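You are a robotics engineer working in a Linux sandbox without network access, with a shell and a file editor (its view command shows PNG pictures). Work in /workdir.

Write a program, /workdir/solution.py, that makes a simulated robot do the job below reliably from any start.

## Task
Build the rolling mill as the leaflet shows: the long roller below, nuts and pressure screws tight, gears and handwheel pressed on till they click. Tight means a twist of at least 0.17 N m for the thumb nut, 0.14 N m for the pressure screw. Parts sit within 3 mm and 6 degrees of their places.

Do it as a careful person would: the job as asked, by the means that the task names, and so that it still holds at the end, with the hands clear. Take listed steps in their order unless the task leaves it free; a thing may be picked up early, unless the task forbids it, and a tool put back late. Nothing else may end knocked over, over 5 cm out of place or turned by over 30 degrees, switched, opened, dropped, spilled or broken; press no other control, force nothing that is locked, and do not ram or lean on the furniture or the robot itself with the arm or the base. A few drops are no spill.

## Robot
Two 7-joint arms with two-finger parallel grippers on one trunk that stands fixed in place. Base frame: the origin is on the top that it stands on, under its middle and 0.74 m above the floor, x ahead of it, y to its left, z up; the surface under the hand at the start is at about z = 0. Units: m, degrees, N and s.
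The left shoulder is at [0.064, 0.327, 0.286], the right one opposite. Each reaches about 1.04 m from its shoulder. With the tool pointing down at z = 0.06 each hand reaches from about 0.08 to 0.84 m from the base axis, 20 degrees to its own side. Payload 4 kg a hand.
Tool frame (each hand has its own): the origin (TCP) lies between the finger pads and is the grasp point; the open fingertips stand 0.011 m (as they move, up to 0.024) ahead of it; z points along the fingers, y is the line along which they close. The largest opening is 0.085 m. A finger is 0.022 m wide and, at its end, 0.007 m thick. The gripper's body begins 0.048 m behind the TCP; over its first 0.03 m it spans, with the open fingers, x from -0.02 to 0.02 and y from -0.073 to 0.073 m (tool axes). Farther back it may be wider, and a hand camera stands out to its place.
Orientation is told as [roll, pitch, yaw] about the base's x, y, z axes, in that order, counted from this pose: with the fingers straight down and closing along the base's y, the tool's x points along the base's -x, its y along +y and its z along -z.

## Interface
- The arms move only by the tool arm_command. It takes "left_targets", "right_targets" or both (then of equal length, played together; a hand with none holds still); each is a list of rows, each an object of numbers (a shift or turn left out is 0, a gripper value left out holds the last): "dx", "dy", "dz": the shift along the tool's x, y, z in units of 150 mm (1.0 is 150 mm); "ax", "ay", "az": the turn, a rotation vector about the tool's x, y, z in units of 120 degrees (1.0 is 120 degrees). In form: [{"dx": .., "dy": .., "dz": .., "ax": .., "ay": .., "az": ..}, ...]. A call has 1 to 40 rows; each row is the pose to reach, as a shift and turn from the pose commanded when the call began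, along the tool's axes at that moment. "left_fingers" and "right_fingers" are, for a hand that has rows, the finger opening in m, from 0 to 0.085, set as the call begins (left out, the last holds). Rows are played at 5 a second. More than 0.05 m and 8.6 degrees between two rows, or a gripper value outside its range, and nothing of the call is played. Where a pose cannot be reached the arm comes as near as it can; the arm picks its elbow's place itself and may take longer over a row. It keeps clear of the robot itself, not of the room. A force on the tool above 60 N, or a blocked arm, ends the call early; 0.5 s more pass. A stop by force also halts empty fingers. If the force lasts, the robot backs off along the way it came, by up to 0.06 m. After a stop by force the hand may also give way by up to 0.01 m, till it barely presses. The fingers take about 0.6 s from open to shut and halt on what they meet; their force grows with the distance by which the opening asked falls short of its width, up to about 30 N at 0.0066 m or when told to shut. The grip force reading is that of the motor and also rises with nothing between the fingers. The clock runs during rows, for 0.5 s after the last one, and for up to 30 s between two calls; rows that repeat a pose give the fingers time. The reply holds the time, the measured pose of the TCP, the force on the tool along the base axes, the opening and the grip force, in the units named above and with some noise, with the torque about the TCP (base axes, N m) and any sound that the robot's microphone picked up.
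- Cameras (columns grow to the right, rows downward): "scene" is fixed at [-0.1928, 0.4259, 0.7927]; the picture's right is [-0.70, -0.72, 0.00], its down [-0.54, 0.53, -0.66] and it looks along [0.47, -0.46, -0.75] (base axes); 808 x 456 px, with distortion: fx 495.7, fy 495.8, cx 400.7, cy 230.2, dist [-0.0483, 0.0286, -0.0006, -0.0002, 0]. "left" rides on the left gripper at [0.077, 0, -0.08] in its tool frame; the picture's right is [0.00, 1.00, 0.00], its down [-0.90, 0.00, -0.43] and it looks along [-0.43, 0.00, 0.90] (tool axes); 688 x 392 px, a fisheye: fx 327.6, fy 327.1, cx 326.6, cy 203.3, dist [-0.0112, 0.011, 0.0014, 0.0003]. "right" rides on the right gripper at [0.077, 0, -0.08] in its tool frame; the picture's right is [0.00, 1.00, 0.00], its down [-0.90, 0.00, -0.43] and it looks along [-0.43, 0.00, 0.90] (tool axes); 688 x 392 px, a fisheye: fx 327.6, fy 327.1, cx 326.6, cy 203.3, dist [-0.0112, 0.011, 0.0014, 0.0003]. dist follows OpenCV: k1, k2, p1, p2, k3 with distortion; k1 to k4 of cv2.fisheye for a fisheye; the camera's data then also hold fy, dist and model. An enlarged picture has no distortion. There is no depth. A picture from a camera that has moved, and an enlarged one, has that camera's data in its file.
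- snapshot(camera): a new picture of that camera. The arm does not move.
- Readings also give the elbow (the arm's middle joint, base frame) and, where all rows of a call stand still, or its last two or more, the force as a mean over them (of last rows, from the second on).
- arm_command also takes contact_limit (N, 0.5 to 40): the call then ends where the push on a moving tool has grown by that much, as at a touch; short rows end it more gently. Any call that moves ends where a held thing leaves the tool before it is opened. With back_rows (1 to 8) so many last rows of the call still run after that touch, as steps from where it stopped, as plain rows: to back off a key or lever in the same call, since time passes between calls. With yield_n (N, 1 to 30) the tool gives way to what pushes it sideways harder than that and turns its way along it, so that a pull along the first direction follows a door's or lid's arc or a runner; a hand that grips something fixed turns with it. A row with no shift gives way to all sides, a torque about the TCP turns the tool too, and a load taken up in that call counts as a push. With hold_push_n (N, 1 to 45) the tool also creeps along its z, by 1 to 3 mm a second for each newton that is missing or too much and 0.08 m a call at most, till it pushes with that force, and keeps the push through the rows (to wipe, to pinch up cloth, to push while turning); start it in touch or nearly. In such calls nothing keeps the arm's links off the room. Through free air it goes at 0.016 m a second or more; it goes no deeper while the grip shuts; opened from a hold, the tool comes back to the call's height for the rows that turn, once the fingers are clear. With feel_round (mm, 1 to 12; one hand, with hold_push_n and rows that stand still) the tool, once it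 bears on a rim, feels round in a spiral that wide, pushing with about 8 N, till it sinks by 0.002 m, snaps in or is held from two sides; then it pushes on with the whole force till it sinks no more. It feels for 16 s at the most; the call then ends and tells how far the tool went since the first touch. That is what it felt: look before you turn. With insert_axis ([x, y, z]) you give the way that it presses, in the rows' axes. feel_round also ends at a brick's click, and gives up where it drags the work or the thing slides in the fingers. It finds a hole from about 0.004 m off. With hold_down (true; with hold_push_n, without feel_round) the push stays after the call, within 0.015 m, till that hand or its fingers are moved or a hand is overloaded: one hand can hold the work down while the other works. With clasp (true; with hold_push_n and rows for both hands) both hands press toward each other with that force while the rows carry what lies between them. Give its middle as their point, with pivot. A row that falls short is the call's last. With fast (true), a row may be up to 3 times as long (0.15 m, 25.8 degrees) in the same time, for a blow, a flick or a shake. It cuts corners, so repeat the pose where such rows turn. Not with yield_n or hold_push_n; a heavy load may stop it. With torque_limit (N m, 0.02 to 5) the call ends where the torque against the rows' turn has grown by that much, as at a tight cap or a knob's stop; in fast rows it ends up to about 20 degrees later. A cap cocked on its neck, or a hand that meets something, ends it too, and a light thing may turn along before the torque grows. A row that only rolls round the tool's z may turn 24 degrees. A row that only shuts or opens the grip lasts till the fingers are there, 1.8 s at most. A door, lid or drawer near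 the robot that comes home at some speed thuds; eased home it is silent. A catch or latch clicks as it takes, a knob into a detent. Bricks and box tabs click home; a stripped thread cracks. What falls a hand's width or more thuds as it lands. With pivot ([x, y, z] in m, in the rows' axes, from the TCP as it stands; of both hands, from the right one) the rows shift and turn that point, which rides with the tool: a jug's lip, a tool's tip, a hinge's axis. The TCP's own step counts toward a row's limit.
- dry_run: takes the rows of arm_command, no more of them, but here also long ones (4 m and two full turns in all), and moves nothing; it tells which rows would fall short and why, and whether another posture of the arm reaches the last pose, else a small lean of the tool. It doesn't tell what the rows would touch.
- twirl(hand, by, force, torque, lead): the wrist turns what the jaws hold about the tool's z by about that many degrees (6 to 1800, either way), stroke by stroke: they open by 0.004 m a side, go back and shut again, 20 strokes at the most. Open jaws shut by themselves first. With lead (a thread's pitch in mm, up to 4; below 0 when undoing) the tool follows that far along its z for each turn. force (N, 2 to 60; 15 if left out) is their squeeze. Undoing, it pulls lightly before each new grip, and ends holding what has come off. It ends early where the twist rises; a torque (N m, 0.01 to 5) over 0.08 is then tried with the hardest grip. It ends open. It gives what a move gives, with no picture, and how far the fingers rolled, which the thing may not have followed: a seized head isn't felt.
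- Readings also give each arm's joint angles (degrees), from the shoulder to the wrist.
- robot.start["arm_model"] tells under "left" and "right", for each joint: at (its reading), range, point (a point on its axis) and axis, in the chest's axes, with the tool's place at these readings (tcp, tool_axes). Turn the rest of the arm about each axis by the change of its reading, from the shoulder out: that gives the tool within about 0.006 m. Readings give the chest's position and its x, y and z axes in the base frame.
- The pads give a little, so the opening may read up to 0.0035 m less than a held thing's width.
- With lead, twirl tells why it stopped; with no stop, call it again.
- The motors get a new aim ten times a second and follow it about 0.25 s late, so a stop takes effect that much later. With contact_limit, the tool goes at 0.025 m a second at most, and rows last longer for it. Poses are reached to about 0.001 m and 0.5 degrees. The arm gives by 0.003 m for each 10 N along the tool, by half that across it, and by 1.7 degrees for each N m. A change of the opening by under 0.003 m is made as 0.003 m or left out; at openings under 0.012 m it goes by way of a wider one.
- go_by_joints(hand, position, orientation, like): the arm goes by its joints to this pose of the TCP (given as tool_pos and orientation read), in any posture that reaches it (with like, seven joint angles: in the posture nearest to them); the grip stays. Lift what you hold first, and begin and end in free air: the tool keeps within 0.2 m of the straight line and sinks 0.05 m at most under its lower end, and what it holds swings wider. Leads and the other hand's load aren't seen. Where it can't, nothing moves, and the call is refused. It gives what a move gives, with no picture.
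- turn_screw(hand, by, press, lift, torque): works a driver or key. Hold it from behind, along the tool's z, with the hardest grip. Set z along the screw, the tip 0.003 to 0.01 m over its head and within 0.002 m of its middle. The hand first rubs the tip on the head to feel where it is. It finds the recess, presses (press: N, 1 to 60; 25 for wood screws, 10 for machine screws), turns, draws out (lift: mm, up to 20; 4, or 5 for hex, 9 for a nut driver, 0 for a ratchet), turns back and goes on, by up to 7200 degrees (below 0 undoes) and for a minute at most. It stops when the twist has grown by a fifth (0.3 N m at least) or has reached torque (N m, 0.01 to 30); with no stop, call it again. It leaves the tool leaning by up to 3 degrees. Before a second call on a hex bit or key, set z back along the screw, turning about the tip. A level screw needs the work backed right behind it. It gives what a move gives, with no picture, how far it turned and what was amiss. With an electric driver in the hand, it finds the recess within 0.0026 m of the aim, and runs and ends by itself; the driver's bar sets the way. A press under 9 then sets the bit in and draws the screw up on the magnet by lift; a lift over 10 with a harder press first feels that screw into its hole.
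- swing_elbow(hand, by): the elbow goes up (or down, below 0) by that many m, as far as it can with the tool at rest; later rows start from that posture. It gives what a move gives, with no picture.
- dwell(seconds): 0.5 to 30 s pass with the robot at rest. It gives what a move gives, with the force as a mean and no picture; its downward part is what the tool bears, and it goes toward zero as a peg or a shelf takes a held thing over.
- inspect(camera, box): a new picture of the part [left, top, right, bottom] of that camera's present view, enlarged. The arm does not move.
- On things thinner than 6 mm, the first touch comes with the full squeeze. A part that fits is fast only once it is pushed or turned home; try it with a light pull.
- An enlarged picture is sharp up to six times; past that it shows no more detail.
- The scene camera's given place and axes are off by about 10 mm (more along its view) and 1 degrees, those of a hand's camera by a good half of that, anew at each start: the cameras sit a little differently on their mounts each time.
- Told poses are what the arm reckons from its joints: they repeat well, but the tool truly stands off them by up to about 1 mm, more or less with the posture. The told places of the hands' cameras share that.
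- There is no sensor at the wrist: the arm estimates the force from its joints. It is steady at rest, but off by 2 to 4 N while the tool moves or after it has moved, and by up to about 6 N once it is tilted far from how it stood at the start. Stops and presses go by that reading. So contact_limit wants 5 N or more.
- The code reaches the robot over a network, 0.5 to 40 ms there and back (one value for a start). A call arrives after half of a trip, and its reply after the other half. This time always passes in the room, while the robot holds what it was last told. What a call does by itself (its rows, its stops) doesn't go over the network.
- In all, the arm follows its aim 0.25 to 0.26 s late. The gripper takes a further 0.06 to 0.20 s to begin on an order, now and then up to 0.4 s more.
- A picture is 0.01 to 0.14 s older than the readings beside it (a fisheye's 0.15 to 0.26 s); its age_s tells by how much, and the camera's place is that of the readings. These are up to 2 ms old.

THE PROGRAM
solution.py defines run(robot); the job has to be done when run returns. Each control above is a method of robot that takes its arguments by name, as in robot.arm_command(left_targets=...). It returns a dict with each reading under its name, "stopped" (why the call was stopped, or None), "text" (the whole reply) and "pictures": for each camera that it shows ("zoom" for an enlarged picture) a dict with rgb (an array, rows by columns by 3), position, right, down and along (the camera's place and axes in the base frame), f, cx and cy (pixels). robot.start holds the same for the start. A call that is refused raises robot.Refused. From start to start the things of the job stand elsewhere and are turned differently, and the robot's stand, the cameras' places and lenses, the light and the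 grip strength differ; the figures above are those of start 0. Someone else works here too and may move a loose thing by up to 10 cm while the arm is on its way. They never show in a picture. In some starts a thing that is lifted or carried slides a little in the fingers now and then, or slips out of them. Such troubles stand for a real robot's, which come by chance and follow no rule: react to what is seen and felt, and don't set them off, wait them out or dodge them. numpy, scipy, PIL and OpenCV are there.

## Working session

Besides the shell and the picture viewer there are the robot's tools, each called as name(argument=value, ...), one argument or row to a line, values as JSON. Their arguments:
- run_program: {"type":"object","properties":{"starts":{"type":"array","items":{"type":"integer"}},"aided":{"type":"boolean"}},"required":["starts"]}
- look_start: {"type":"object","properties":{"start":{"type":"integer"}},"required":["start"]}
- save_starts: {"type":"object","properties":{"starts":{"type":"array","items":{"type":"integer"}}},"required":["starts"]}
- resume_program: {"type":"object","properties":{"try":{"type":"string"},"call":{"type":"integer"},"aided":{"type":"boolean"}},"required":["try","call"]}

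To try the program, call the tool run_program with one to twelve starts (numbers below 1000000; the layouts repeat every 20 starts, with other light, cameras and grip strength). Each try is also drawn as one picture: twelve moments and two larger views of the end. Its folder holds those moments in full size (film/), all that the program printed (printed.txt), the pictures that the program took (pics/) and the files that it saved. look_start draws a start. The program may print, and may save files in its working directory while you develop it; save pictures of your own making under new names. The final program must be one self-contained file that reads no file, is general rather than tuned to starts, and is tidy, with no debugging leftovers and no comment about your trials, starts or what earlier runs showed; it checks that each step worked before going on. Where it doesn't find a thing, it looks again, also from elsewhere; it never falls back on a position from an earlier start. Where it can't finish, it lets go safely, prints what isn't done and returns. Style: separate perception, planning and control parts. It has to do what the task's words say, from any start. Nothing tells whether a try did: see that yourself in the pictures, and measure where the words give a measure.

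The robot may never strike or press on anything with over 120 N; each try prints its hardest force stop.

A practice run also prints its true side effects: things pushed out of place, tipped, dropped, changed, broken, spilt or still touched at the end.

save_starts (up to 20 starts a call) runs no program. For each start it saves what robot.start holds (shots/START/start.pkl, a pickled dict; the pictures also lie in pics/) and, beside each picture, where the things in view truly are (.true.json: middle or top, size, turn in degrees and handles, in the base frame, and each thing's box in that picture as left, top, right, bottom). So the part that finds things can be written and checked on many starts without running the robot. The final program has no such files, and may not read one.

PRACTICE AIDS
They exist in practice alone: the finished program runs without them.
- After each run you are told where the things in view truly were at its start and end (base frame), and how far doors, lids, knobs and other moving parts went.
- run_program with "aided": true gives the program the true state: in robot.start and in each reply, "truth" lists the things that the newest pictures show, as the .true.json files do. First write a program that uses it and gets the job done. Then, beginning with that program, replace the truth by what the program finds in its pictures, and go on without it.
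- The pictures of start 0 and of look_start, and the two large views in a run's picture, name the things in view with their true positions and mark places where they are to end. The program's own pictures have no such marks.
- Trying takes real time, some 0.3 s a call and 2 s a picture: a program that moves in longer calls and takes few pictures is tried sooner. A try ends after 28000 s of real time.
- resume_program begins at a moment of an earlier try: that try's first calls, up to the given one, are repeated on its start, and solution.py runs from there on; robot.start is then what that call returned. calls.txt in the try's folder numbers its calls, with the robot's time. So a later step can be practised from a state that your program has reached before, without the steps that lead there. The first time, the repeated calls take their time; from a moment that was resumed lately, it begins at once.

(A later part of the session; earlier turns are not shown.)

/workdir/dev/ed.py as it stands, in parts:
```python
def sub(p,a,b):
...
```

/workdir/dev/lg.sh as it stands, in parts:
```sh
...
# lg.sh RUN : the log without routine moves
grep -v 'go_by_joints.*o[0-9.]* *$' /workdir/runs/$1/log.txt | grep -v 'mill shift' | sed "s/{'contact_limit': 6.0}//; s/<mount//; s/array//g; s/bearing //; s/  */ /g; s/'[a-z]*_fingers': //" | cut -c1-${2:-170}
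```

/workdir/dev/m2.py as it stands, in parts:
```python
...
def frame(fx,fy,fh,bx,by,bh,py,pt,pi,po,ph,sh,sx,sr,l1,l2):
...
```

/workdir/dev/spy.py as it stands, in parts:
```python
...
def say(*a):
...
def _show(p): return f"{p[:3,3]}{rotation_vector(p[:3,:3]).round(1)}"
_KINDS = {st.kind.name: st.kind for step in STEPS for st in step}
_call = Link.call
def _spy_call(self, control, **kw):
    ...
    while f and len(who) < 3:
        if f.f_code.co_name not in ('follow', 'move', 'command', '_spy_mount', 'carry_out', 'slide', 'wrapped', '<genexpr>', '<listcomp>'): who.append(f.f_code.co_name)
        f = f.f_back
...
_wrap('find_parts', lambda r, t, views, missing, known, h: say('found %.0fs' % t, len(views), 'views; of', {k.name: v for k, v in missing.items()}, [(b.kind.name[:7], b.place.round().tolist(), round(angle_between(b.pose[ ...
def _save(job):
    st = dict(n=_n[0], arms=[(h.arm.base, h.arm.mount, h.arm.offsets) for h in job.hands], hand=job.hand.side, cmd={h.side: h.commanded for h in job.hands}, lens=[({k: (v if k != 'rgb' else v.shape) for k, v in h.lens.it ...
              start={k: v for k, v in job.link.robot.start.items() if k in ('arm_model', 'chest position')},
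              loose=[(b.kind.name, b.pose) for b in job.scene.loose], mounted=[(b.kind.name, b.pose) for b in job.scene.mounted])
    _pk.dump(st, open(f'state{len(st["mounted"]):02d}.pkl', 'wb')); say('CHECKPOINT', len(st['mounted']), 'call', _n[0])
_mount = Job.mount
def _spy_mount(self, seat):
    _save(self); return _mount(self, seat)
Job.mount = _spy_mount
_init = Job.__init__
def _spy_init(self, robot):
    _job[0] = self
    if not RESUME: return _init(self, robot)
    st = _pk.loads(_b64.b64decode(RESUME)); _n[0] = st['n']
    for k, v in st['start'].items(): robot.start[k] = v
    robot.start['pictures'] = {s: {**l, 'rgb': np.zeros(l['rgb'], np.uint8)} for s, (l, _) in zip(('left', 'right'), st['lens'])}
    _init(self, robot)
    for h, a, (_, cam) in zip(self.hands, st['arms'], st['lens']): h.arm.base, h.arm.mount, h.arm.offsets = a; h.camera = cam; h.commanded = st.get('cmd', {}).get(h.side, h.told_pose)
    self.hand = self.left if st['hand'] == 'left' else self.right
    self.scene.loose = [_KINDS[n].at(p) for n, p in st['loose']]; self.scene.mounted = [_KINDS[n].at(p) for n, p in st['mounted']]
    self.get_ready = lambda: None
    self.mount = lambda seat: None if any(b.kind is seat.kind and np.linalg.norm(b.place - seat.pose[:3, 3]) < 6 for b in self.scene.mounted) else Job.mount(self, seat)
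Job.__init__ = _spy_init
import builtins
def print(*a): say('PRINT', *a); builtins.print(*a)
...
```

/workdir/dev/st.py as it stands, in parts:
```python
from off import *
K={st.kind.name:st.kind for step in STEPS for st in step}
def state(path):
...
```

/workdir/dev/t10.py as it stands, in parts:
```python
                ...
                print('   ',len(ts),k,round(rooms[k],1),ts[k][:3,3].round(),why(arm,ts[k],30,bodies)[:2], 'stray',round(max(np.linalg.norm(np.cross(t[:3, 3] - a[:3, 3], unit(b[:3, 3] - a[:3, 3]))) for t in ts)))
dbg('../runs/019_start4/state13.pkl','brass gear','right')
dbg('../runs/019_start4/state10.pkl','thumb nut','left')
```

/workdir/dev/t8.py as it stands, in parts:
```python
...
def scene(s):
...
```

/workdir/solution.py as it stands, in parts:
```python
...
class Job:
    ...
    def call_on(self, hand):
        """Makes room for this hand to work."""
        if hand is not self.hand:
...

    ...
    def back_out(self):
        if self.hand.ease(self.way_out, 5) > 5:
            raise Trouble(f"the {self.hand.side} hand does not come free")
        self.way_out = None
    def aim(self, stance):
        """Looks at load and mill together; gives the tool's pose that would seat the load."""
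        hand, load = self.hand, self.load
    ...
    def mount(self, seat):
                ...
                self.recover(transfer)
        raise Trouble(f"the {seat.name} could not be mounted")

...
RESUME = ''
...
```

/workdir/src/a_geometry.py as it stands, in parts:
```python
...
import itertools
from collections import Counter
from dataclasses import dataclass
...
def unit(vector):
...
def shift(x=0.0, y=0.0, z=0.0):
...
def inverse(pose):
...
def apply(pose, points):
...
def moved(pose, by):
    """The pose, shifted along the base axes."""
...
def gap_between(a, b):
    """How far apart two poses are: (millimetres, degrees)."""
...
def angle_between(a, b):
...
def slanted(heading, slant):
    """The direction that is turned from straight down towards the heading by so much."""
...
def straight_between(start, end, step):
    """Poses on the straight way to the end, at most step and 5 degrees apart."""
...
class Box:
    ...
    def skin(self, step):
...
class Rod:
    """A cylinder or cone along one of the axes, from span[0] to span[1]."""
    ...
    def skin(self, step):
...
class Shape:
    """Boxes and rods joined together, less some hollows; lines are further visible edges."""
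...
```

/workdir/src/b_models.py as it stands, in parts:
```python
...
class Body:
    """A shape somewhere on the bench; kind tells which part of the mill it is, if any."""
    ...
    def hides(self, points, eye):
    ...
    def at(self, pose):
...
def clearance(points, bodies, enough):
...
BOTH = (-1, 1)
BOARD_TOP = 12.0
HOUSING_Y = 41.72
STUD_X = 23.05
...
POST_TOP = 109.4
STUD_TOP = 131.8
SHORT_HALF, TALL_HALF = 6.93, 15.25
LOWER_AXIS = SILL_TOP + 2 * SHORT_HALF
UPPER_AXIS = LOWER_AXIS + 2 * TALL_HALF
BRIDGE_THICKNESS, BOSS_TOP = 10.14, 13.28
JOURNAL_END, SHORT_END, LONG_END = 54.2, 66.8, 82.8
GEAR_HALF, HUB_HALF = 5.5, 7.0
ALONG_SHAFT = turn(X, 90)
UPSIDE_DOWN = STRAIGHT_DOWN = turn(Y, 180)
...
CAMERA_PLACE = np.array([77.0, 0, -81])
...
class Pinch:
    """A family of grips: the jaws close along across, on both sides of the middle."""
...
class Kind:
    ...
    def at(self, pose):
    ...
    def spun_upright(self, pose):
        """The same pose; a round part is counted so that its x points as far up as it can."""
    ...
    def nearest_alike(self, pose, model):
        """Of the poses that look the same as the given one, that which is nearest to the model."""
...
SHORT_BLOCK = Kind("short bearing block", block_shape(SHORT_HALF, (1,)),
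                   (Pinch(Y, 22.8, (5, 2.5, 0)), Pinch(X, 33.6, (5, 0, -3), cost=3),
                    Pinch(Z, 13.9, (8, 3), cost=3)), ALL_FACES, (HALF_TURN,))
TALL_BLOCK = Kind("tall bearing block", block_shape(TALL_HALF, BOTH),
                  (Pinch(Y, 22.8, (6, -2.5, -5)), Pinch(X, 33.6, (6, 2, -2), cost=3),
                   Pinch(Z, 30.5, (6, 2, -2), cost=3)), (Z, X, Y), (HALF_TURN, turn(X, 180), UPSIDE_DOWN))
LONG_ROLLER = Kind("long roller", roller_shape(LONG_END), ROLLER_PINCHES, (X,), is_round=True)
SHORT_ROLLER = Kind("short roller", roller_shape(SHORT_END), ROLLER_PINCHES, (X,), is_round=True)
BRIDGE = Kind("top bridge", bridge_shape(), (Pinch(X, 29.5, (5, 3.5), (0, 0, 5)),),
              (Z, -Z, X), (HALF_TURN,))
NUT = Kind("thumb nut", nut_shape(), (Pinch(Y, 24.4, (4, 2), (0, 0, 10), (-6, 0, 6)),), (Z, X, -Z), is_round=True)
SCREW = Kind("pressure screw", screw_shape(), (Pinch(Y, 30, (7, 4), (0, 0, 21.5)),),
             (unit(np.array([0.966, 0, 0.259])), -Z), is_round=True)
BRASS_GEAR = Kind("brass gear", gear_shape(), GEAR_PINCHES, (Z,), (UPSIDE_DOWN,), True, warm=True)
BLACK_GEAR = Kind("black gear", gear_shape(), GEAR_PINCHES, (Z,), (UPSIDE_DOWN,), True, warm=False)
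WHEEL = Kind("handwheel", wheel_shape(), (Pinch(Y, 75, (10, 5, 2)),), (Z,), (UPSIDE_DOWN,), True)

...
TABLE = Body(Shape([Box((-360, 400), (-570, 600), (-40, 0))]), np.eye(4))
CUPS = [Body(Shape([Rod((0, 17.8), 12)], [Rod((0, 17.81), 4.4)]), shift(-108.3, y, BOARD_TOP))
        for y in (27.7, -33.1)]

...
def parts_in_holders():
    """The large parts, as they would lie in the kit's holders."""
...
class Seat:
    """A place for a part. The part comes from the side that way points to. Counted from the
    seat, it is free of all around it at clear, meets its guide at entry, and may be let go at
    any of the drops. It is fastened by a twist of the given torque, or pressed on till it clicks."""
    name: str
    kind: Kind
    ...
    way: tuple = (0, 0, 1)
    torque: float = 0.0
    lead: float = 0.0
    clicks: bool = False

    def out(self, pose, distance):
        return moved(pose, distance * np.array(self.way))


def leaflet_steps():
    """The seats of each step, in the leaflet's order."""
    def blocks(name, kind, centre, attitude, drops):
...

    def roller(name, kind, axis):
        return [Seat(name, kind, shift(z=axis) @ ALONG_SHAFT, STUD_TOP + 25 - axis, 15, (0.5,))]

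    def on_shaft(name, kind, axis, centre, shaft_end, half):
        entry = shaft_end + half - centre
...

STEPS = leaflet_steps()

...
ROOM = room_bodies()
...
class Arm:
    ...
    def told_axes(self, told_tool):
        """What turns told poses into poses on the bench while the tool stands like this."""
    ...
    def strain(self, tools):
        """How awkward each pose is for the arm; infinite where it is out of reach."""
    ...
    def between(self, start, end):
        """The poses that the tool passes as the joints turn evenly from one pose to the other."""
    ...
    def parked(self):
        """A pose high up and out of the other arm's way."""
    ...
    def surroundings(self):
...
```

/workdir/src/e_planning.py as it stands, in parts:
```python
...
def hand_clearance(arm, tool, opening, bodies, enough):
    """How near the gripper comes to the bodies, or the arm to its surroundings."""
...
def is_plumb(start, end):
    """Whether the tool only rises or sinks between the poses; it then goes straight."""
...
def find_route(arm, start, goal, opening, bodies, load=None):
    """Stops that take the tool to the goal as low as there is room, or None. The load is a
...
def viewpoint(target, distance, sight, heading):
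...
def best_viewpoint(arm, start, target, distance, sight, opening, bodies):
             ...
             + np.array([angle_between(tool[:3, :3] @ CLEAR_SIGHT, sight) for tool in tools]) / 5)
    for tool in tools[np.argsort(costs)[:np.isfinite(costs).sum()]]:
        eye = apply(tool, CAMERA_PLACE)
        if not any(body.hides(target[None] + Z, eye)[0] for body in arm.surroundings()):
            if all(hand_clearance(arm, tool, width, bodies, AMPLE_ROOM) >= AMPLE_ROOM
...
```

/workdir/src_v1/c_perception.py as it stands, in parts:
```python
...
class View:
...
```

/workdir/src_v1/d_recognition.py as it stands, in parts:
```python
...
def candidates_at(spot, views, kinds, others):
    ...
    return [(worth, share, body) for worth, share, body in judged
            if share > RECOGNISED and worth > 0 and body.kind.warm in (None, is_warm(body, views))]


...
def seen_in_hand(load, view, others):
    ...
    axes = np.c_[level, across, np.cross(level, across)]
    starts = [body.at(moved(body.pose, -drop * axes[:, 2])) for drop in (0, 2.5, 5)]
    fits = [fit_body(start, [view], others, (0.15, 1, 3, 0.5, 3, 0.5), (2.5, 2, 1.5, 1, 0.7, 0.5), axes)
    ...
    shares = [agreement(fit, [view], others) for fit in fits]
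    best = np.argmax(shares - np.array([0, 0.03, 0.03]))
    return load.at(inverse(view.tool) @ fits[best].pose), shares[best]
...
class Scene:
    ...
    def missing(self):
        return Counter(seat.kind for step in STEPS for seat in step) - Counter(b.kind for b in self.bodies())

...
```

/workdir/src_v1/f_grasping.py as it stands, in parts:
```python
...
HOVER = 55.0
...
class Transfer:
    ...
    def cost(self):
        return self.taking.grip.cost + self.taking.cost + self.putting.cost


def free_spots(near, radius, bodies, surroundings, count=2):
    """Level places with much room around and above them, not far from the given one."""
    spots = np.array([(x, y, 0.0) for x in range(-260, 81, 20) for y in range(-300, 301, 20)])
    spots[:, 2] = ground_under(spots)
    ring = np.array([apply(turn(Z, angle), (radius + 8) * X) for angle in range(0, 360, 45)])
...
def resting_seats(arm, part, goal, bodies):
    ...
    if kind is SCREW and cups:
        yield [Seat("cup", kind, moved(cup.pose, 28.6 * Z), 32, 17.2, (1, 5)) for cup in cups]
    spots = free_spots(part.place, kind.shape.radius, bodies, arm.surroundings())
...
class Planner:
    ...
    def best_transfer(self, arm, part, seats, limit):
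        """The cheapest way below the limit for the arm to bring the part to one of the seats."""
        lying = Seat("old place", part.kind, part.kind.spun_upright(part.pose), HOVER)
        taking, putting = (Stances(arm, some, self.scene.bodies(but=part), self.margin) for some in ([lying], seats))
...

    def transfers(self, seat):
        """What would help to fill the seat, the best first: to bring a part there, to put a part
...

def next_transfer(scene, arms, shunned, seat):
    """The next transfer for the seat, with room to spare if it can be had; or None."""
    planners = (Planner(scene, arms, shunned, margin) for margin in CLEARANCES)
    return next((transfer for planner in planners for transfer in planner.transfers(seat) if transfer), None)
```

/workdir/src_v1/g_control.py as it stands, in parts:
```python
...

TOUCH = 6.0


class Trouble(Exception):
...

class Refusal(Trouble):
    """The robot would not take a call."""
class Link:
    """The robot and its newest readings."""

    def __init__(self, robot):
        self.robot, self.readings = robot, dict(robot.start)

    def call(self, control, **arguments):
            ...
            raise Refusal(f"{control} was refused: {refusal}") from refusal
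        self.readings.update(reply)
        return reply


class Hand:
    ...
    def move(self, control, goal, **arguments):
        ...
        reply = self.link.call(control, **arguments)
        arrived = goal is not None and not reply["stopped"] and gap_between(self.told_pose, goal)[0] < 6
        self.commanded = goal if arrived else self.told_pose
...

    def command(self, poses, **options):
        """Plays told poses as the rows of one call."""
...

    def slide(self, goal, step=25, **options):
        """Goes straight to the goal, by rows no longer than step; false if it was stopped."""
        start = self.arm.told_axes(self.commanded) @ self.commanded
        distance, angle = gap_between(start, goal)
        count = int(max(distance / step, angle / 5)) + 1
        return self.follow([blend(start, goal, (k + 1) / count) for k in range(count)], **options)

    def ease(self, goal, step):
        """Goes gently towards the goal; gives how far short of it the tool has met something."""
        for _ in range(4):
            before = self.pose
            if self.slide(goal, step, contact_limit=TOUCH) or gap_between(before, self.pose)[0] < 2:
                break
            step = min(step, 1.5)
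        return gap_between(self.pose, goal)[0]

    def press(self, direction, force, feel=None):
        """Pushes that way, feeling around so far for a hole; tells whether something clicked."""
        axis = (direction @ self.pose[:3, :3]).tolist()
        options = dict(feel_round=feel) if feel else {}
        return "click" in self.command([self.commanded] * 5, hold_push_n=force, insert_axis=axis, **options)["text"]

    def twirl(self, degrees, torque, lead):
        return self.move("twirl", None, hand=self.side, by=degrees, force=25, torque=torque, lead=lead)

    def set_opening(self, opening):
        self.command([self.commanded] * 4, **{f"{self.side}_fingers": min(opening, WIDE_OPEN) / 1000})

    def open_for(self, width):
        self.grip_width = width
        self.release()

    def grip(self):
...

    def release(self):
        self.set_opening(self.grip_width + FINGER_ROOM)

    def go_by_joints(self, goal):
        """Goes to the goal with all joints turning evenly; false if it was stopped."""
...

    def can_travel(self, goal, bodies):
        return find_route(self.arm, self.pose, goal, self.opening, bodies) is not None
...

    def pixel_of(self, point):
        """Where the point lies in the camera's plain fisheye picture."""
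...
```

```bash
cd /workdir/dev; sed -i "s/Rod((15.1, 28), [0-9., ]*)/Rod((15.1, 28), 14.8, 13.9)/" ../src/b_models.py; python - <<'E'
from ed import *
sub('src/b_models.py','''CUPS = [Body(Shape([Rod((0, 17.8), 12)], [Rod((0, 17.81), 4.4)]), shift(-108.3, y, BOARD_TOP))
        for y in (27.7, -33.1)]''','''CUPS = [Body(Shape([Rod((0, 17.8), 12)], [Rod((0, 17.81), 4.4)]), shift(-107.8, y, BOARD_TOP))
        for y in (28.0, -32.6)]''')
sub('src/b_models.py','''    seat, it is free of all around it at clear, meets its guide at entry, and may be let go at
    any of the drops. It is fastened by a twist of the given torque, or pressed on till it clicks."""''','''    seat, it is free of all around it at clear, meets its guide at entry, and may be let go at
    any of the drops. Some are fastened over the last stretch, the catch: by a thread of that
    lead, which is tight at that torque, or else by a push that ends in a click."""''')
sub('src/b_models.py','''    torque: float = 0.0
    lead: float = 0.0
    clicks: bool = False

    def out(self, pose, distance):
        return moved(pose, distance * np.array(self.way))
''','''    catch: float = 0.0
    lead: float = 0.0
    torque: float = 0.0

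    def out(self, pose, distance):
        return moved(pose, distance * np.array(self.way))

    def holds(self, part):
        distance, angle = gap_between(self.kind.nearest_alike(part.pose, self.pose), self.pose)
        return distance < 2.8 and angle < 5.5
''')
between('src/b_models.py','    def on_shaft(name','STEPS = ','''    def on_shaft(kind, axis, centre, shaft_end, half):
        entry = shaft_end + half - centre
        pose = shift(0, -centre, axis) @ ALONG_SHAFT
        return [Seat(kind.name, kind, pose, entry + 14, entry, way=(0, -1, 0), catch=2.5)]

    bridge_top = POST_TOP + BRIDGE_THICKNESS
    nuts = [Seat(NUT.name, NUT, shift(-side * STUD_X, side * HOUSING_Y, bridge_top),
                 STUD_TOP + 14 - bridge_top, STUD_TOP - bridge_top, catch=6.0, lead=1.0, torque=0.17)
            for side in BOTH]
    screws = [Seat(SCREW.name, SCREW, shift(0, side * HOUSING_Y, SCREW_MIDDLE), 44, 17.5,
                   catch=7.5, lead=1.25, torque=0.14) for side in BOTH]
    return [
        blocks("lower bearing block", SHORT_BLOCK, LOWER_AXIS - SHORT_HALF, np.eye(4), (0.5, 5, 10, 15, 20)),
        roller(LONG_ROLLER, LOWER_AXIS),
        blocks("middle bearing block", TALL_BLOCK, LOWER_AXIS + TALL_HALF, np.eye(4), (0.5, 3, 6)),
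        roller(SHORT_ROLLER, UPPER_AXIS),
        blocks("upper bearing block", SHORT_BLOCK, UPPER_AXIS + SHORT_HALF, UPSIDE_DOWN, (8, 9.5)),
        [Seat(BRIDGE.name, BRIDGE, shift(z=POST_TOP), STUD_TOP + 12 - POST_TOP, STUD_TOP - POST_TOP, (0.5,))],
        nuts,
        screws,
        on_shaft(BRASS_GEAR, LOWER_AXIS, JOURNAL_END + GEAR_HALF, LONG_END, GEAR_HALF)
        + on_shaft(BLACK_GEAR, UPPER_AXIS, JOURNAL_END + GEAR_HALF, SHORT_END, GEAR_HALF),
        on_shaft(WHEEL, LOWER_AXIS, JOURNAL_END + 2 * GEAR_HALF + HUB_HALF, LONG_END, HUB_HALF)]


''')
sub('src/b_models.py','''    def roller(name, kind, axis):
        return [Seat(name, kind,''','''    def roller(kind, axis):
        return [Seat(kind.name, kind,''')
sub('src/b_models.py','STEPS = leaflet_steps()','SEATS = [seat for step in leaflet_steps() for seat in step]')
sub('src/b_models.py','BRIDGE_THICKNESS, BOSS_TOP = 10.14, 13.28\n','BRIDGE_THICKNESS, BOSS_TOP = 10.14, 13.28\nSCREW_MIDDLE = 133.2\n')
sub('src/b_models.py','(Pinch(Y, 75, (10, 5, 2)),)','(Pinch(Y, 75, (10, 6, 3.5), sidesteps=(-8.5, 0, 8.5)),)')
sub('src/d_recognition.py','Counter(seat.kind for step in STEPS for seat in step) - Counter(b.kind for b in self.bodies())','Counter(seat.kind for seat in SEATS) - Counter(body.kind for body in self.bodies())')
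sub('src/d_recognition.py','''            if share > RECOGNISED and worth > 0 and body.kind.warm in (None, is_warm(body, views))]''','''            if share > RECOGNISED and worth > 0 and body.kind.warm in (None, is_warm(body, views))
            and clearance(apply(body.pose, body.shape.core), others, 0) > -1.5]''')
sub('src/d_recognition.py','for drop in (0, 2.5, 5)]','for drop in (0, 2.5, 5, 8)]')
sub('src/d_recognition.py','np.array([0, 0.03, 0.03])','np.array([0, 0.03, 0.03, 0.05])')
sub('src/e_planning.py','''    for tool in tools[np.argsort(costs)[:np.isfinite(costs).sum()]]:
        eye = apply(tool, CAMERA_PLACE)
        if not any(body.hides(target[None] + Z, eye)[0] for body in arm.surroundings()):''','''    screens = [body for body in bodies + arm.surroundings() if body.distance(target) > 8]
    for tool in tools[np.argsort(costs)[:np.isfinite(costs).sum()]]:
        if not any(body.hides(target[None], apply(tool, CAMERA_PLACE))[0] for body in screens):''')
sub('src/f_grasping.py','moved(cup.pose, 28.6 * Z), 32, 17.2, (1, 5))','moved(cup.pose, 29 * Z), 32, 16.8, (1, 5))')
sub('src/f_grasping.py','part.kind.spun_upright(part.pose), HOVER)','part.kind.spun_upright(part.pose), HOVER, 10)')
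sub('src/f_grasping.py','''        return self.taking.grip.cost + self.taking.cost + self.putting.cost
''','''        return self.taking.grip.cost + self.taking.cost + self.putting.cost

    def has_route(self, bodies):
        grip = self.taking.grip
        start, goal = (end.seat.out(end.pose, end.seat.clear) @ grip.pose for end in (self.taking, self.putting))
        return find_route(self.arm, start, goal, grip.width, bodies, self.part.at(inverse(grip.pose))) is not None
''')
sub('src/f_grasping.py','''    planners = (Planner(scene, arms, shunned, margin) for margin in CLEARANCES)
    return next((transfer for planner in planners for transfer in planner.transfers(seat) if transfer), None)
''','''    for margin in CLEARANCES:
        for transfer in Planner(scene, arms, shunned, margin).transfers(seat):
            if transfer and transfer.has_route(scene.bodies(but=transfer.part)):
                return transfer
    return None
''')
# control
sub('src/g_control.py','''TOUCH = 6.0
''','''TOUCH = 6.0
GIVE_PER_NEWTON = 0.3
''')
sub('src/g_control.py','''class Refusal(Trouble):''','''class Mishap(Trouble):
    """A part has slipped or has been moved; the plan is not to blame."""


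class Refusal(Trouble):''')
sub('src/g_control.py','''    """The robot and its newest readings."""

    def __init__(self, robot):
        self.robot, self.readings = robot, dict(robot.start)
''','''    """The robot, its newest readings, and the number of clicks that it has heard."""

    def __init__(self, robot):
        self.robot, self.readings, self.clicks = robot, dict(robot.start), 0
''')
sub('src/g_control.py','''        self.readings.update(reply)
''','''        self.readings.update(reply)
        self.clicks += "click" in reply["text"]
''')
between('src/g_control.py','        arrived = goal is','    def command(','''        leeway = 2 + GIVE_PER_NEWTON * np.linalg.norm(self.reading("ft_force"))
        arrived = goal is not None and not reply["stopped"] and gap_between(self.told_pose, goal)[0] < leeway
        self.commanded = goal if arrived else self.told_pose
        if "left the tool" in (reply["stopped"] or ""):
            raise Mishap("the part has slipped from the fingers")
        return reply

''')
between('src/g_control.py','    def slide(','    def set_opening','''    def slide(self, goal, step=25, **options):
        """Goes straight to the goal, by rows no longer than step; false if it was stopped."""
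        start = self.arm.told_axes(self.commanded) @ self.commanded
        return self.follow(straight_between(start, goal, step), **options)

    def ease(self, goal, step):
        """Goes gently towards the goal; gives how far short of it the tool has met something."""
        for _ in range(4):
            before = self.pose
            went_through = self.slide(goal, step, contact_limit=TOUCH)
            short = gap_between(self.pose, goal)[0]
            if (went_through and short < 2.5) or gap_between(before, self.pose)[0] < 2:
                break
            step = min(step, 1.5)
        return short

    def push(self, goal, force):
        """Pushes slowly towards the goal, up to that force, and then lets up."""
        self.slide(goal, 0.6, contact_limit=force)
        self.slide(self.pose)

    def feel_for_hole(self, direction):
        axis = (direction @ self.pose[:3, :3]).tolist()
        self.command([self.commanded] * 5, hold_push_n=8, insert_axis=axis, feel_round=3)

    def twirl(self, torque, lead):
        """Screws what is between the fingers on for a while; tells whether it took the torque."""
        reply = self.move("twirl", None, hand=self.side, by=1800, force=25, torque=torque, lead=lead)
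        return "rose to the torque" in (reply["stopped"] or "")

''')
between('src/g_control.py','    def can_travel(','    def pixel_of','''    def route_to(self, goal, bodies, load=None):
        return find_route(self.arm, self.pose, goal, self.opening, bodies, load)

    def take_route(self, route):
        if route is None:
            raise Trouble(f"the {self.side} arm has no free way")
        for last, stop in zip([self.pose] + route, route):
            went_through = self.slide(stop) if is_plumb(last, stop) else self.go_by_joints(stop)
            if not went_through or max(gap_between(self.pose, stop)) > 5:
                raise Trouble(f"the {self.side} arm was stopped on its way")

    def travel(self, goal, bodies, load=None):
        self.take_route(self.route_to(goal, bodies, load))

''')
E
cat > ../src/h_job.py <<'E'


# ======================================================================================
# Control: looking at the bench
# ======================================================================================

BENCH_GUESSES = ((300, 0, 0), (330, 100, 0), (330, -100, 0))
BENCH_MATCH = 0.45


class Crew:
    """Both hands, of which one works at a time, and what they have seen of the bench."""

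    def __init__(self, robot):
        link = Link(robot)
        self.hands = self.left, self.right = Hand(link, "left"), Hand(link, "right")
        self.hand, self.scene = self.left, Scene()

    def park(self):
        self.hand.travel(self.hand.arm.parked(), self.scene.bodies())

    def call_on(self, hand):
        """Makes room for this hand to work."""
        if hand is not self.hand:
            self.park()
            self.hand = hand

    def look_at(self, target, radius, tool):
        """The views, one or none, that the working hand gets of the target from that pose."""
        route = None if tool is None else self.hand.route_to(tool, self.scene.bodies())
        if route is None:
            return []
        self.hand.take_route(route)
        return [self.hand.look(target, radius)]

    def look_along(self, sight, target, distance, radius, near=None):
        hand = self.hand
        near = hand.pose if near is None else near
        tool = best_viewpoint(hand.arm, near, target, distance, sight, hand.opening, self.scene.bodies())
        return self.look_at(target, radius, tool)

    def look_around(self, target, distance, radius, first_heading=0):
        return [view for heading in first_heading + np.array([0, 120, 240])
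                for view in self.look_along(slanted(heading, 22), target, distance, radius)]

    def find_bench(self):
        """Finds the board roughly, from high above."""
        for hand in (self.right, self.left):
            hand.go_by_joints(hand.arm.parked())
        for guess in np.array(BENCH_GUESSES, float):
            self.left.go_by_joints(viewpoint(guess, 500, -Z, 0))
            bench, score = find_bench(self.left.look(guess, 520))
            if score > BENCH_MATCH:
                self.left.arm.base = self.right.arm.base = inverse(bench)
                return
        raise Trouble("the board with the mill's frame is not to be seen")

    def calibrate(self):
        """Fits the working arm and its camera to views of the mill's frame."""
        arm, middle, views = self.hand.arm, POST_TOP / 2 * Z, []
        headings = np.repeat((0, 90, 180, 270), 2) * arm.side
        for extra in (0, 30):
            for heading, distance, slant in zip(headings, (250, 300, 240, 330) * 2, (5, 35, 35, 0, 0, 25, 35, 0)):
                tool = viewpoint(middle, distance + extra, slanted(heading, slant), heading)
                room = hand_clearance(arm, tool, self.hand.opening, self.scene.bodies(), AMPLE_ROOM)
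                if arm.strain([tool])[0] < 4 and room >= AMPLE_ROOM:
                    views += self.look_at(middle, 105, tool)
            if calibrate(arm, views) >= 4:
                return
        raise Trouble(f"the {self.hand.side} camera does not find the mill's frame")

    def sweep(self, slant=22):
        """Views of the working hand's half of the table, each place from two sides."""
        side = self.hand.arm.side
        tiles = [np.array([x, side * y, 15.0]) for x, y in ((15, 105), (15, 315), (-165, 315), (-165, 105))]
        return [view for heading, order in ((-90 * side, tiles), (90 * side, tiles[::-1])) for tile in order
                for view in self.look_along(slanted(heading, slant), tile, 330, 150)]

    def take_in(self, views):
        if views:
            self.scene.update(views, self.hand.arm.surroundings()[:1] + ROOM)

    def get_ready(self):
        self.find_bench()
        views = []
        for hand in self.hands:
            self.call_on(hand)
            self.calibrate()
            views += self.sweep()
        self.scene.loose = parts_in_holders()
        self.take_in(views)

    def search_near(self, kind, point):
        """Looks for a part that was last known to be at that point, or above it."""
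        for distance, radius, heading in ((330, 150, 0), (240, 100, 60)):
            if self.scene.missing[kind]:
                self.take_in(self.look_around(np.r_[point[:2], 20], distance, radius, heading))

    def search_everywhere(self, slant):
        views = []
        for hand in sorted(self.hands, key=lambda hand: hand is not self.hand):
            self.call_on(hand)
            views += self.sweep(slant)
        self.take_in(views)

    def inspect(self, part):
        """The part as it is seen from two sides, or from five if it is not right where it was
        put; None if it is nowhere near."""
        radius, others = part.shape.radius + 20, self.scene.bodies()
        x, y, _ = part.place - apply(self.hand.pose, CAMERA_PLACE)
        heading = np.degrees(np.arctan2(y, x))
        views = [self.hand.look(part.place, radius)]
        views += self.look_along(slanted(heading + 150, 25), part.place, 230, radius)
        seen = followed(part, views, others)
        if seen is None or max(gap_between(seen.pose, part.pose) / np.array([2.5, 5])) > 1:
            seen = followed(part, views + self.look_around(part.place, 230, radius, heading + 90), others)
        return seen


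# ======================================================================================
# Control: bringing one part to its place
# ======================================================================================

TORQUE_RESERVE = 1.5
PUSHES = (20, 30, 40)
OVERSHOOT = 9.0


class Errand:
    """Carries out one transfer. The load is the part in the tool's axes while it is held; the
    way out is the pose to which the hand withdraws before it goes anywhere else."""

    def __init__(self, crew, transfer):
        self.crew, self.scene, self.transfer = crew, crew.scene, transfer
        self.hand = next(hand for hand in crew.hands if hand.arm is transfer.arm)
        self.name, self.whereabouts = transfer.part.kind.name, transfer.part.place
        self.load = self.way_out = None

    def carry_out(self):
        self.crew.call_on(self.hand)
        self.pick_up(self.look_closely())
        self.put(self.transfer.putting)

    def look_closely(self):
        """Brings the open hand over the part; gives the part as it lies now."""
        hand, taking = self.hand, self.transfer.taking
        part = self.transfer.part.at(taking.pose)
        above, radius = moved(taking.tool, HOVER * Z), part.shape.radius + 25
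        sight = unit(part.place - apply(above, CAMERA_PLACE))
        views = self.crew.look_along(unit(sight * (-0.3, -0.3, 1)), part.place, 190, radius, above)
        hand.open_for(taking.grip.width)
        hand.travel(above, self.scene.bodies())
        views.append(hand.look(part.place, radius))
        self.scene.loose.remove(self.transfer.part)
        seen = followed(part, views, self.scene.bodies())
        if seen is None or gap_between(seen.pose, part.pose)[1] > 12:
            raise Mishap(f"the {self.name} does not lie as it did")
        return seen

    def pick_up(self, part):
        hand, grip = self.hand, self.transfer.taking.grip
        tool, self.way_out = part.pose @ grip.pose, hand.pose
        hand.ease(moved(tool, 22 * Z), 5)
        if hand.ease(tool, 2.5) > 2:
            raise Trouble(f"the fingers met something at the {self.name}")
        if not hand.grip():
            raise Trouble(f"the {self.name} is not between the fingers")
        x, _, z = apply(inverse(hand.pose), part.place) - inverse(grip.pose)[:3, 3]
        self.load = part.at(shift(x, 0, z) @ inverse(grip.pose))
        self.way_out = moved(tool, HOVER * Z)
        self.back_out()

    def back_out(self):
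        if self.way_out is not None and self.hand.ease(self.way_out, 5) > 5:
            raise Trouble(f"the {self.hand.side} hand does not come free")
        self.way_out = None

    def aim(self, stance):
        """Looks at load and mill together; gives the tool's pose that would seat the load."""
        hand, load = self.hand, self.load
        view = hand.look(apply(hand.pose, load.place), load.shape.radius + 40)
        if not hand.is_holding:
            raise Mishap(f"the {self.name} is no longer between the fingers")
        seen, share = seen_in_hand(load, view, self.scene.bodies())
        if share > CONFIRMED:
            self.load = load = load.at(load.kind.nearest_alike(seen.pose, inverse(stance.grip.pose)))
        mill = mill_shift(view, self.scene.mounted + [load.at(view.tool @ load.pose)])
        return mill @ stance.pose @ inverse(load.pose)

    def feed(self, seat, seated, rest):
        """Feeds the load into its guide till it has only the rest to go, feeling around where
        it catches. Gives the seated pose as that has shown it to be."""
        hand, way = self.hand, np.array(seat.way, float)
        for tries_left in (2, 1, 0):
            if hand.ease(seat.out(seated, rest), 1.25) < 2:
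                return seated
            if tries_left:
                hand.feel_for_hole(-way)
                offset = hand.pose[:3, 3] - seated[:3, 3]
                seated = moved(seated, offset - (offset @ way) * way)
        raise Trouble(f"the {self.name} does not go into its place")

    def screw_on(self, seat, seated):
        self.hand.slide(seat.out(seated, seat.catch - 2), 0.5, contact_limit=TOUCH)
        if not any(self.hand.twirl(TORQUE_RESERVE * seat.torque, seat.lead) for _ in range(6)):
            raise Trouble(f"the {self.name} does not get tight")

    def press_on(self, seat, seated, clicks_before):
        for force in PUSHES:
            self.hand.push(seat.out(seated, -OVERSHOOT), force)
            if self.hand.link.clicks > clicks_before:
                return
        raise Trouble(f"the {self.name} does not click")

    def put(self, stance):
        hand, seat, clicks_before = self.hand, stance.seat, self.hand.link.clicks
        gate = seat.out(stance.pose @ inverse(self.load.pose), seat.clear)
        hand.travel(gate, self.scene.bodies(), self.load)
        seated = self.aim(stance)
        self.way_out = seat.out(seated, seat.clear + 10)
        if seat.entry:
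            hand.ease(seat.out(seated, seat.entry + 5), 4)
            seated = self.feed(seat, self.aim(stance), stance.drop + seat.catch)
        else:
            hand.ease(seat.out(seated, stance.drop), 2.5)
        self.way_out = seat.out(seated, seat.clear + 10)
        if seat.lead:
            self.screw_on(seat, seated)
        elif seat.catch:
            self.press_on(seat, seated, clicks_before)
        self.let_go()

    def let_go(self):
        if self.load:
            self.whereabouts, self.load = apply(self.hand.pose, self.load.place), None
        if self.way_out is not None:
            self.hand.release()

    def put_back(self):
        self.back_out()
        self.put(self.transfer.taking)

    def lower_till_touch(self):
        if self.way_out is None:
            self.way_out = self.hand.pose
        self.hand.ease(moved(self.hand.pose, -self.hand.pose[2, 3] * Z), 3)

    def withdraw(self):
        """Gets the hand empty and free. What it still holds goes back where it came from, or
        else is set down below."""
        for way in (self.put_back, self.lower_till_touch):
            if self.load and self.hand.is_holding:
                with reported_trouble():
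                    way()
        with reported_trouble():
            self.let_go()
            self.back_out()


# ======================================================================================
# Control: the job
# ======================================================================================

ATTEMPTS = 16
MISHAPS_BY_CHANCE = 3


@contextmanager
def reported_trouble():
    try:
        yield
    except Trouble as trouble:
        print(f"Trouble: {trouble}.")


def plan_for(crew, seat, shunned):
    """The next transfer for the seat; if there is none, the whole table is looked over anew."""
    for slant in (None, 22, 8, 32):
        if slant:
            crew.search_everywhere(slant)
        arms = {hand.arm: 0 if hand is crew.hand else 0.5 for hand in crew.hands}
        transfer = next_transfer(crew.scene, arms, shunned, seat)
        if transfer:
            return transfer
    raise Trouble(f"no {seat.kind.name} is found that a hand could bring")


def take_stock(crew, errand, seat, went_well):
    """Finds out where the errand has left its part; tells whether that is the seat."""
    stance = errand.transfer.putting
    part, for_seat = errand.transfer.part.at(stance.pose), stance.seat is seat
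    if for_seat and went_well and seat.catch and not seat.lead:
        crew.scene.mounted.append(part)
        return True
    if np.linalg.norm(errand.whereabouts - part.place) < stance.seat.clear:
        seen = crew.inspect(part)
        if seen and for_seat and seat.holds(seen) and (went_well or not seat.catch):
            crew.scene.mounted.append(part)
            return True
        if seen:
            crew.scene.add([seen])
    crew.search_near(part.kind, errand.whereabouts)
    return False


def fill(crew, seat):
    shunned, troubles = [], []
    for _ in range(ATTEMPTS):
        errand, went_well = Errand(crew, plan_for(crew, seat, shunned)), True
        try:
            errand.carry_out()
        except Trouble as trouble:
            print(f"Trouble: {trouble}.")
            troubles.append(trouble)
            went_well = False
            if not isinstance(trouble, Mishap) or len(troubles) > MISHAPS_BY_CHANCE:
                shunned += [errand.transfer.taking.tool, errand.transfer.putting.tool]
        errand.withdraw()
        with reported_trouble():
            if take_stock(crew, errand, seat, went_well):
                return
    raise Trouble(f"the {seat.name} could not be mounted")


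def run(robot):
    crew = Crew(robot)
    with reported_trouble():
        crew.get_ready()
        for seat in SEATS:
            fill(crew, seat)
    with reported_trouble():
        crew.park()
    not_done = [seat.name for seat in SEATS[len(crew.scene.mounted):]]
    print(f"Not done: {', '.join(not_done)}." if not_done else "The rolling mill is built.")
E
sed -i 's/^from collections import Counter$/from collections import Counter\nfrom contextlib import contextmanager/' ../src/a_geometry.py
python - <<'E'
from ed import *
sub('dev/spy.py',"_KINDS = {st.kind.name: st.kind for step in STEPS for st in step}","_KINDS = {st.kind.name: st.kind for st in SEATS}")
sub('dev/spy.py',"'_spy_mount', 'carry_out',","'_spy_fill', 'fill', 'carry_out', 'take_route',")
between('dev/spy.py','def _save(job):','import builtins','''def _save(job):
    link = job.left.link
    st = dict(n=_n[0], arms=[(h.arm.base, h.arm.mount, h.arm.offsets) for h in job.hands], hand=job.hand.side, cmd={h.side: h.commanded for h in job.hands}, lens=[({k: (v if k != 'rgb' else v.shape) for k, v in h.lens.items()}, h.camera) for h in job.hands],
              start={k: v for k, v in link.robot.start.items() if k in ('arm_model', 'chest position')},
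              loose=[(b.kind.name, b.pose) for b in job.scene.loose], mounted=[(b.kind.name, b.pose) for b in job.scene.mounted])
    _pk.dump(st, open(f'state{len(st["mounted"]):02d}.pkl', 'wb')); say('CHECKPOINT', len(st['mounted']), 'call', _n[0], 'cpu %.0f' % _tm.process_time(), _tm.strftime('%H:%M:%S'))
_fill = fill
def fill(crew, seat):
    if SEATS.index(seat) < len(crew.scene.mounted): return
    _save(crew); return _fill(crew, seat)
_init = Crew.__init__
def _spy_init(self, robot):
    _job[0] = self
    if not RESUME: return _init(self, robot)
    st = _pk.loads(_b64.b64decode(RESUME)); _n[0] = st['n']
    for k, v in st['start'].items(): robot.start[k] = v
    robot.start['pictures'] = {s: {**l, 'rgb': np.zeros(l['rgb'], np.uint8)} for s, (l, _) in zip(('left', 'right'), st['lens'])}
    _init(self, robot)
    for h, a, (_, cam) in zip(self.hands, st['arms'], st['lens']): h.arm.base, h.arm.mount, h.arm.offsets = a; h.camera = cam; h.commanded = st.get('cmd', {}).get(h.side, h.told_pose)
    self.hand = self.left if st['hand'] == 'left' else self.right
    self.scene.loose = [_KINDS[n].at(p) for n, p in st['loose']]; self.scene.mounted = [_KINDS[n].at(p) for n, p in st['mounted']]
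    self.get_ready = lambda: None
Crew.__init__ = _spy_init
''')
sub('dev/st.py',"K={st.kind.name:st.kind for step in STEPS for st in step}","STEPS=leaflet_steps()\nK={st.kind.name:st.kind for st in SEATS}")
sub('dev/lg.sh',"grep -v 'go_by_joints.*o[0-9.]* *$'","grep -v '\\(go_by_joints\\|[LR] travel\\|[LR] look_at\\).*o[0-9.]* *$'")
E
OMP_NUM_THREADS=1 timeout 500 python t7.py ../runs/019_start4/state00.pkl ../runs/019_start12/state00.pkl
```

```text
../runs/019_start4/state00.pkl lower R c4 w22 l0/0 d5 2s | lower>short free L c5 w33 l0/0 d1 2s | lower L c3 w22 l0/0 d5 1s | long  L c3 w30 l0/0 d0.5 1s | middl R c8 w22 l44/44 d3 1s | middl>tall  free R c13 w33 l45/44 d1 2s | middl R c3 w22 l0/0 d0.5 1s | short R c1 w30 l0/0 d0.5 1s | upper L c7 w22 l14/14 d9.5 1s | upper>short free L c6 w22 l29/29 d1 2s | upper L c8 w22 l14/14 d9.5 1s | top b L c1 w29 l0/0 d0.5 0s | thumb L c1 w24 l0/0 d0 1s | thumb L c1 w24 l0/0 d0 1s | press>press cup R c8 w30 l32/44 d1 1s | press R c0 w30 l0/0 d0 0s | press>press cup L c5 w30 l29/44 d1 0s | press R c0 w30 l0/0 d0 0s | brass L c5 w30 l14/14 d0 5s | black L c5 w30 l14/14 d0 4s | handw L c4 w75 l15/33 d0 5s
../runs/019_start12/state00.pkl lower R c4 w22 l0/0 d5 1s | lower L c10 w22 l14/15 d10 1s | long >tall  free L c2 w22 l15/15 d1 1s | long  L c2 w30 l0/0 d0.5 1s | middl L c3 w22 l15/15 d0.5 3s | middl R c3 w22 l0/0 d0.5 2s | short R c1 w30 l0/0 d0.5 1s | upper L c7 w22 l14/14 d9.5 1s | upper>short free L c6 w22 l30/29 d1 2s | upper L c8 w22 l14/14 d9.5 1s | top b L c1 w29 l0/0 d0.5 0s | thumb>thumb free R c2 w24 l0/0 d1 1s | thumb R c1 w24 l0/0 d0 2s | thumb>thumb free R c1 w24 l0/0 d1 2s | thumb>thumb free R c9 w24 l45/45 d1 2s | thumb R c1 w24 l0/0 d0 1s | press>press free L c2 w30 l14/0 d1 2s | press>press cup L c4 w30 l29/44 d1 1s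 | press R c0 w30 l0/0 d0 0s | press>press free L c1 w30 l15/15 d1 1s | press>press cup L c4 w30 l29/44 d1 1s | press R c0 w30 l0/0 d0 0s | brass R c6 w30 l15/14 d0 5s | black L c4 w30 l12/14 d0 4s | handw L c4 w75 l14/33 d0 5s
```

```bash
cd /workdir/dev; python - <<'E'
from ed import *
between('src/h_job.py','def take_stock(','def fill(','''def take_stock(crew, errand, seat, went_well):
    """Finds out where the errand has left its part; tells whether that is the seat. A part
    that has clicked home needs no look."""
    scene, stance = crew.scene, errand.transfer.putting
    part = errand.transfer.part.at(stance.pose)
    if went_well and stance.seat.catch and not stance.seat.lead:
        seen = part
    elif went_well:
        seen = crew.inspect(part)
    else:
        crew.search_near(part.kind, errand.whereabouts)
        may_be_there = scene.missing[part.kind] and np.linalg.norm((errand.whereabouts - part.place)[:2]) < 20
        seen = crew.inspect(part) if may_be_there else None
    if seen and stance.seat is seat and seat.holds(seen) and (went_well or not seat.catch):
        scene.mounted.append(part)
        return True
    if seen:
        scene.add([seen])
    elif went_well:
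        crew.search_near(part.kind, part.place)
    return False


''')
sub('src/g_control.py','''        self.grip_width = width
        self.release()
''','''        self.grip_width = width
        self.set_opening(width + FINGER_ROOM)
''')
sub('src/g_control.py','''    def release(self):
        self.set_opening(self.grip_width + FINGER_ROOM)
''','''    def release(self):
        if self.opening < self.grip_width + FINGER_ROOM - 2:
            self.open_for(self.grip_width)
''')
between('src/f_grasping.py','    def transfers(self, seat):','def next_transfer','''    def in_the_way(self, seat):
        """The loose parts that lie in the seat or on the way into it."""
        path = np.concatenate([apply(seat.out(seat.pose, distance), seat.kind.shape.skin(4))
                               for distance in np.arange(0, seat.clear, 4)])
        return [part for part in self.scene.loose if clearance(path, [part], 0) < 0]

    def transfers(self, seat):
        """What would help to fill the seat, the best first: to bring a part there, to put a part
        down better, or to take away what hems it in."""
        parts = self.in_the_way(seat)[:1] or sorted(
            (part for part in self.scene.loose if part.kind is seat.kind),
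            key=lambda part: turn_needed(seat.kind, part.pose[2, :3], seat.pose))
        yield self.cheapest(itertools.product([part for part in parts if part.kind is seat.kind],
                                              self.arms, [[seat]]))
        for ranks, part in itertools.product(((0, 1), (1, 3)), parts):
            yield from self.put_downs(part, seat.pose if part.kind is seat.kind else part.pose, ranks)
            gaps = {other: other.distance(part.place) for other in self.scene.loose if other is not part}
            for other in sorted((other for other in gaps if gaps[other] < 45), key=gaps.get):
                yield from self.put_downs(other, other.pose, ranks)


''')
E
cat > t12.py <<'E'
from st import *
# gear / wheel lying flat after a slip
for name,xy in (('brass gear',(-60,-150)),('black gear',(-100,-205)),('handwheel',(-30,-270)),('handwheel',(-190,-280))):
    sc,A=state('../runs/019_start4/state13.pkl'); kind=K[name]
    seat=[s for s in SEATS if s.kind is kind][0]
    for s in SEATS[13:SEATS.index(seat)]:
        sc.mounted.append(s.kind.at(s.pose)); sc.loose=[b for b in sc.loose if b.kind is not s.kind]
    sc.loose=[b for b in sc.loose if b.kind is not kind]; p=np.array([*xy,0.]); sc.loose.append(kind.at(shift(*xy,float(ground_under(p))+kind.shape.high[2])))
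    for i in range(3):
        t=time.time(); tr=next_transfer(sc,{a:0 for a in A.values()},[],seat)
        print(name,xy,None if tr is None else (tr.putting.seat.name,round(tr.cost,1),round(angle_between(tr.taking.tool[:3,2],-Z)),round(angle_between(tr.putting.tool[:3,2],-Z)),inverse(tr.taking.grip.pose)[:3,3],tr.putting.pose[:3,2]),round(time.time()-t))
        if tr is None or tr.putting.seat is seat: break
        sc.loose.remove(tr.part); sc.loose.append(tr.part.at(tr.putting.pose))
E
OMP_NUM_THREADS=1 timeout 550 python t12.py; cd ..; python dev/build.py --resume runs/019_start4/state13.pkl dev/spy.py
```

```text
brass gear (-60, -150) ('brass gear', np.float64(11.6), 60, 30, array([-8.5 ,  0.  , 20.05]), array([ 0., -1.,  0.])) 9
black gear (-100, -205) ('black gear', np.float64(10.9), 45, 47, array([ 8.5 ,  0.  , 20.05]), array([ 0.,  1., -0.])) 2
handwheel (-30, -270) ('handwheel', np.float64(9.3), 45, 45, array([-8.5 ,  0.  , 11.05]), array([ 0., -1.,  0.])) 3
handwheel (-190, -280) ('handwheel', np.float64(9.5), 45, 45, array([-8.5 ,  0.  , 11.05]), array([ 0., -1.,  0.])) 2
resume at call 665
```

resume_program(
  try="019_start4",
  call=665,
)

```text
start 4: the program ran to its end; ended at 2938 s after 417 calls; force stops 0; side effects: none; picture: runs/020_start4/film.png
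truly, at the start (base frame, m): short bearing block middle [0.231, -0.032, 0.019], turned -156.0 degrees; tall bearing block middle [0.157, 0.283, 0.011], turned 138.0 degrees; short bearing block middle [0.23, 0.322, 0.019], turned -90.0 degrees; short bearing block middle [0.28, 0.194, 0.019], turned -105.0 degrees; tall bearing block middle [0.388, 0.148, 0.027], turned 65.0 degrees; short bearing block middle [0.292, 0.322, 0.019], turned -90.0 degrees; long roller middle [0.38, 0.258, 0.027], turned 180.0 degrees; short roller middle [0.4, -0.154, 0.027], turned 180.0 degrees; top bridge middle [0.323, -0.148, 0.027], turned -90.0 degrees; brass gear middle [0.245, -0.124, 0.027], turned 180.0 degrees; black gear middle [0.245, -0.179, 0.027], turned 180.0 degrees; handwheel middle [0.245, -0.24, 0.05], turned 180.0 degrees; thumb nut middle [0.22, -0.087, 0.02], turned 75.0 degrees; pressure screw middle [0.156, 0.186, 0.01], turned 156.0 degrees; thumb nut middle [0.146, -0.158, 0.008], turned -85.0 degrees; pressure screw middle [0.142, -0.084, 0.011], turned 144.0 degrees
truly, at the end (base frame, m): 
Trouble: the brass gear does not click.
Trouble: the right hand does not come free.
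Trouble: the left arm has no free way.
Trouble: the left arm has no free way.
Trouble: the left arm has no free way.
Trouble: the brass gear does not lie as it did.
Trouble: the brass gear does not lie as it did.
Trouble: the brass gear is not between the fingers.
Trouble: no brass gear is found that a hand could bring.
Not done: brass gear, black gear, handwheel.
```

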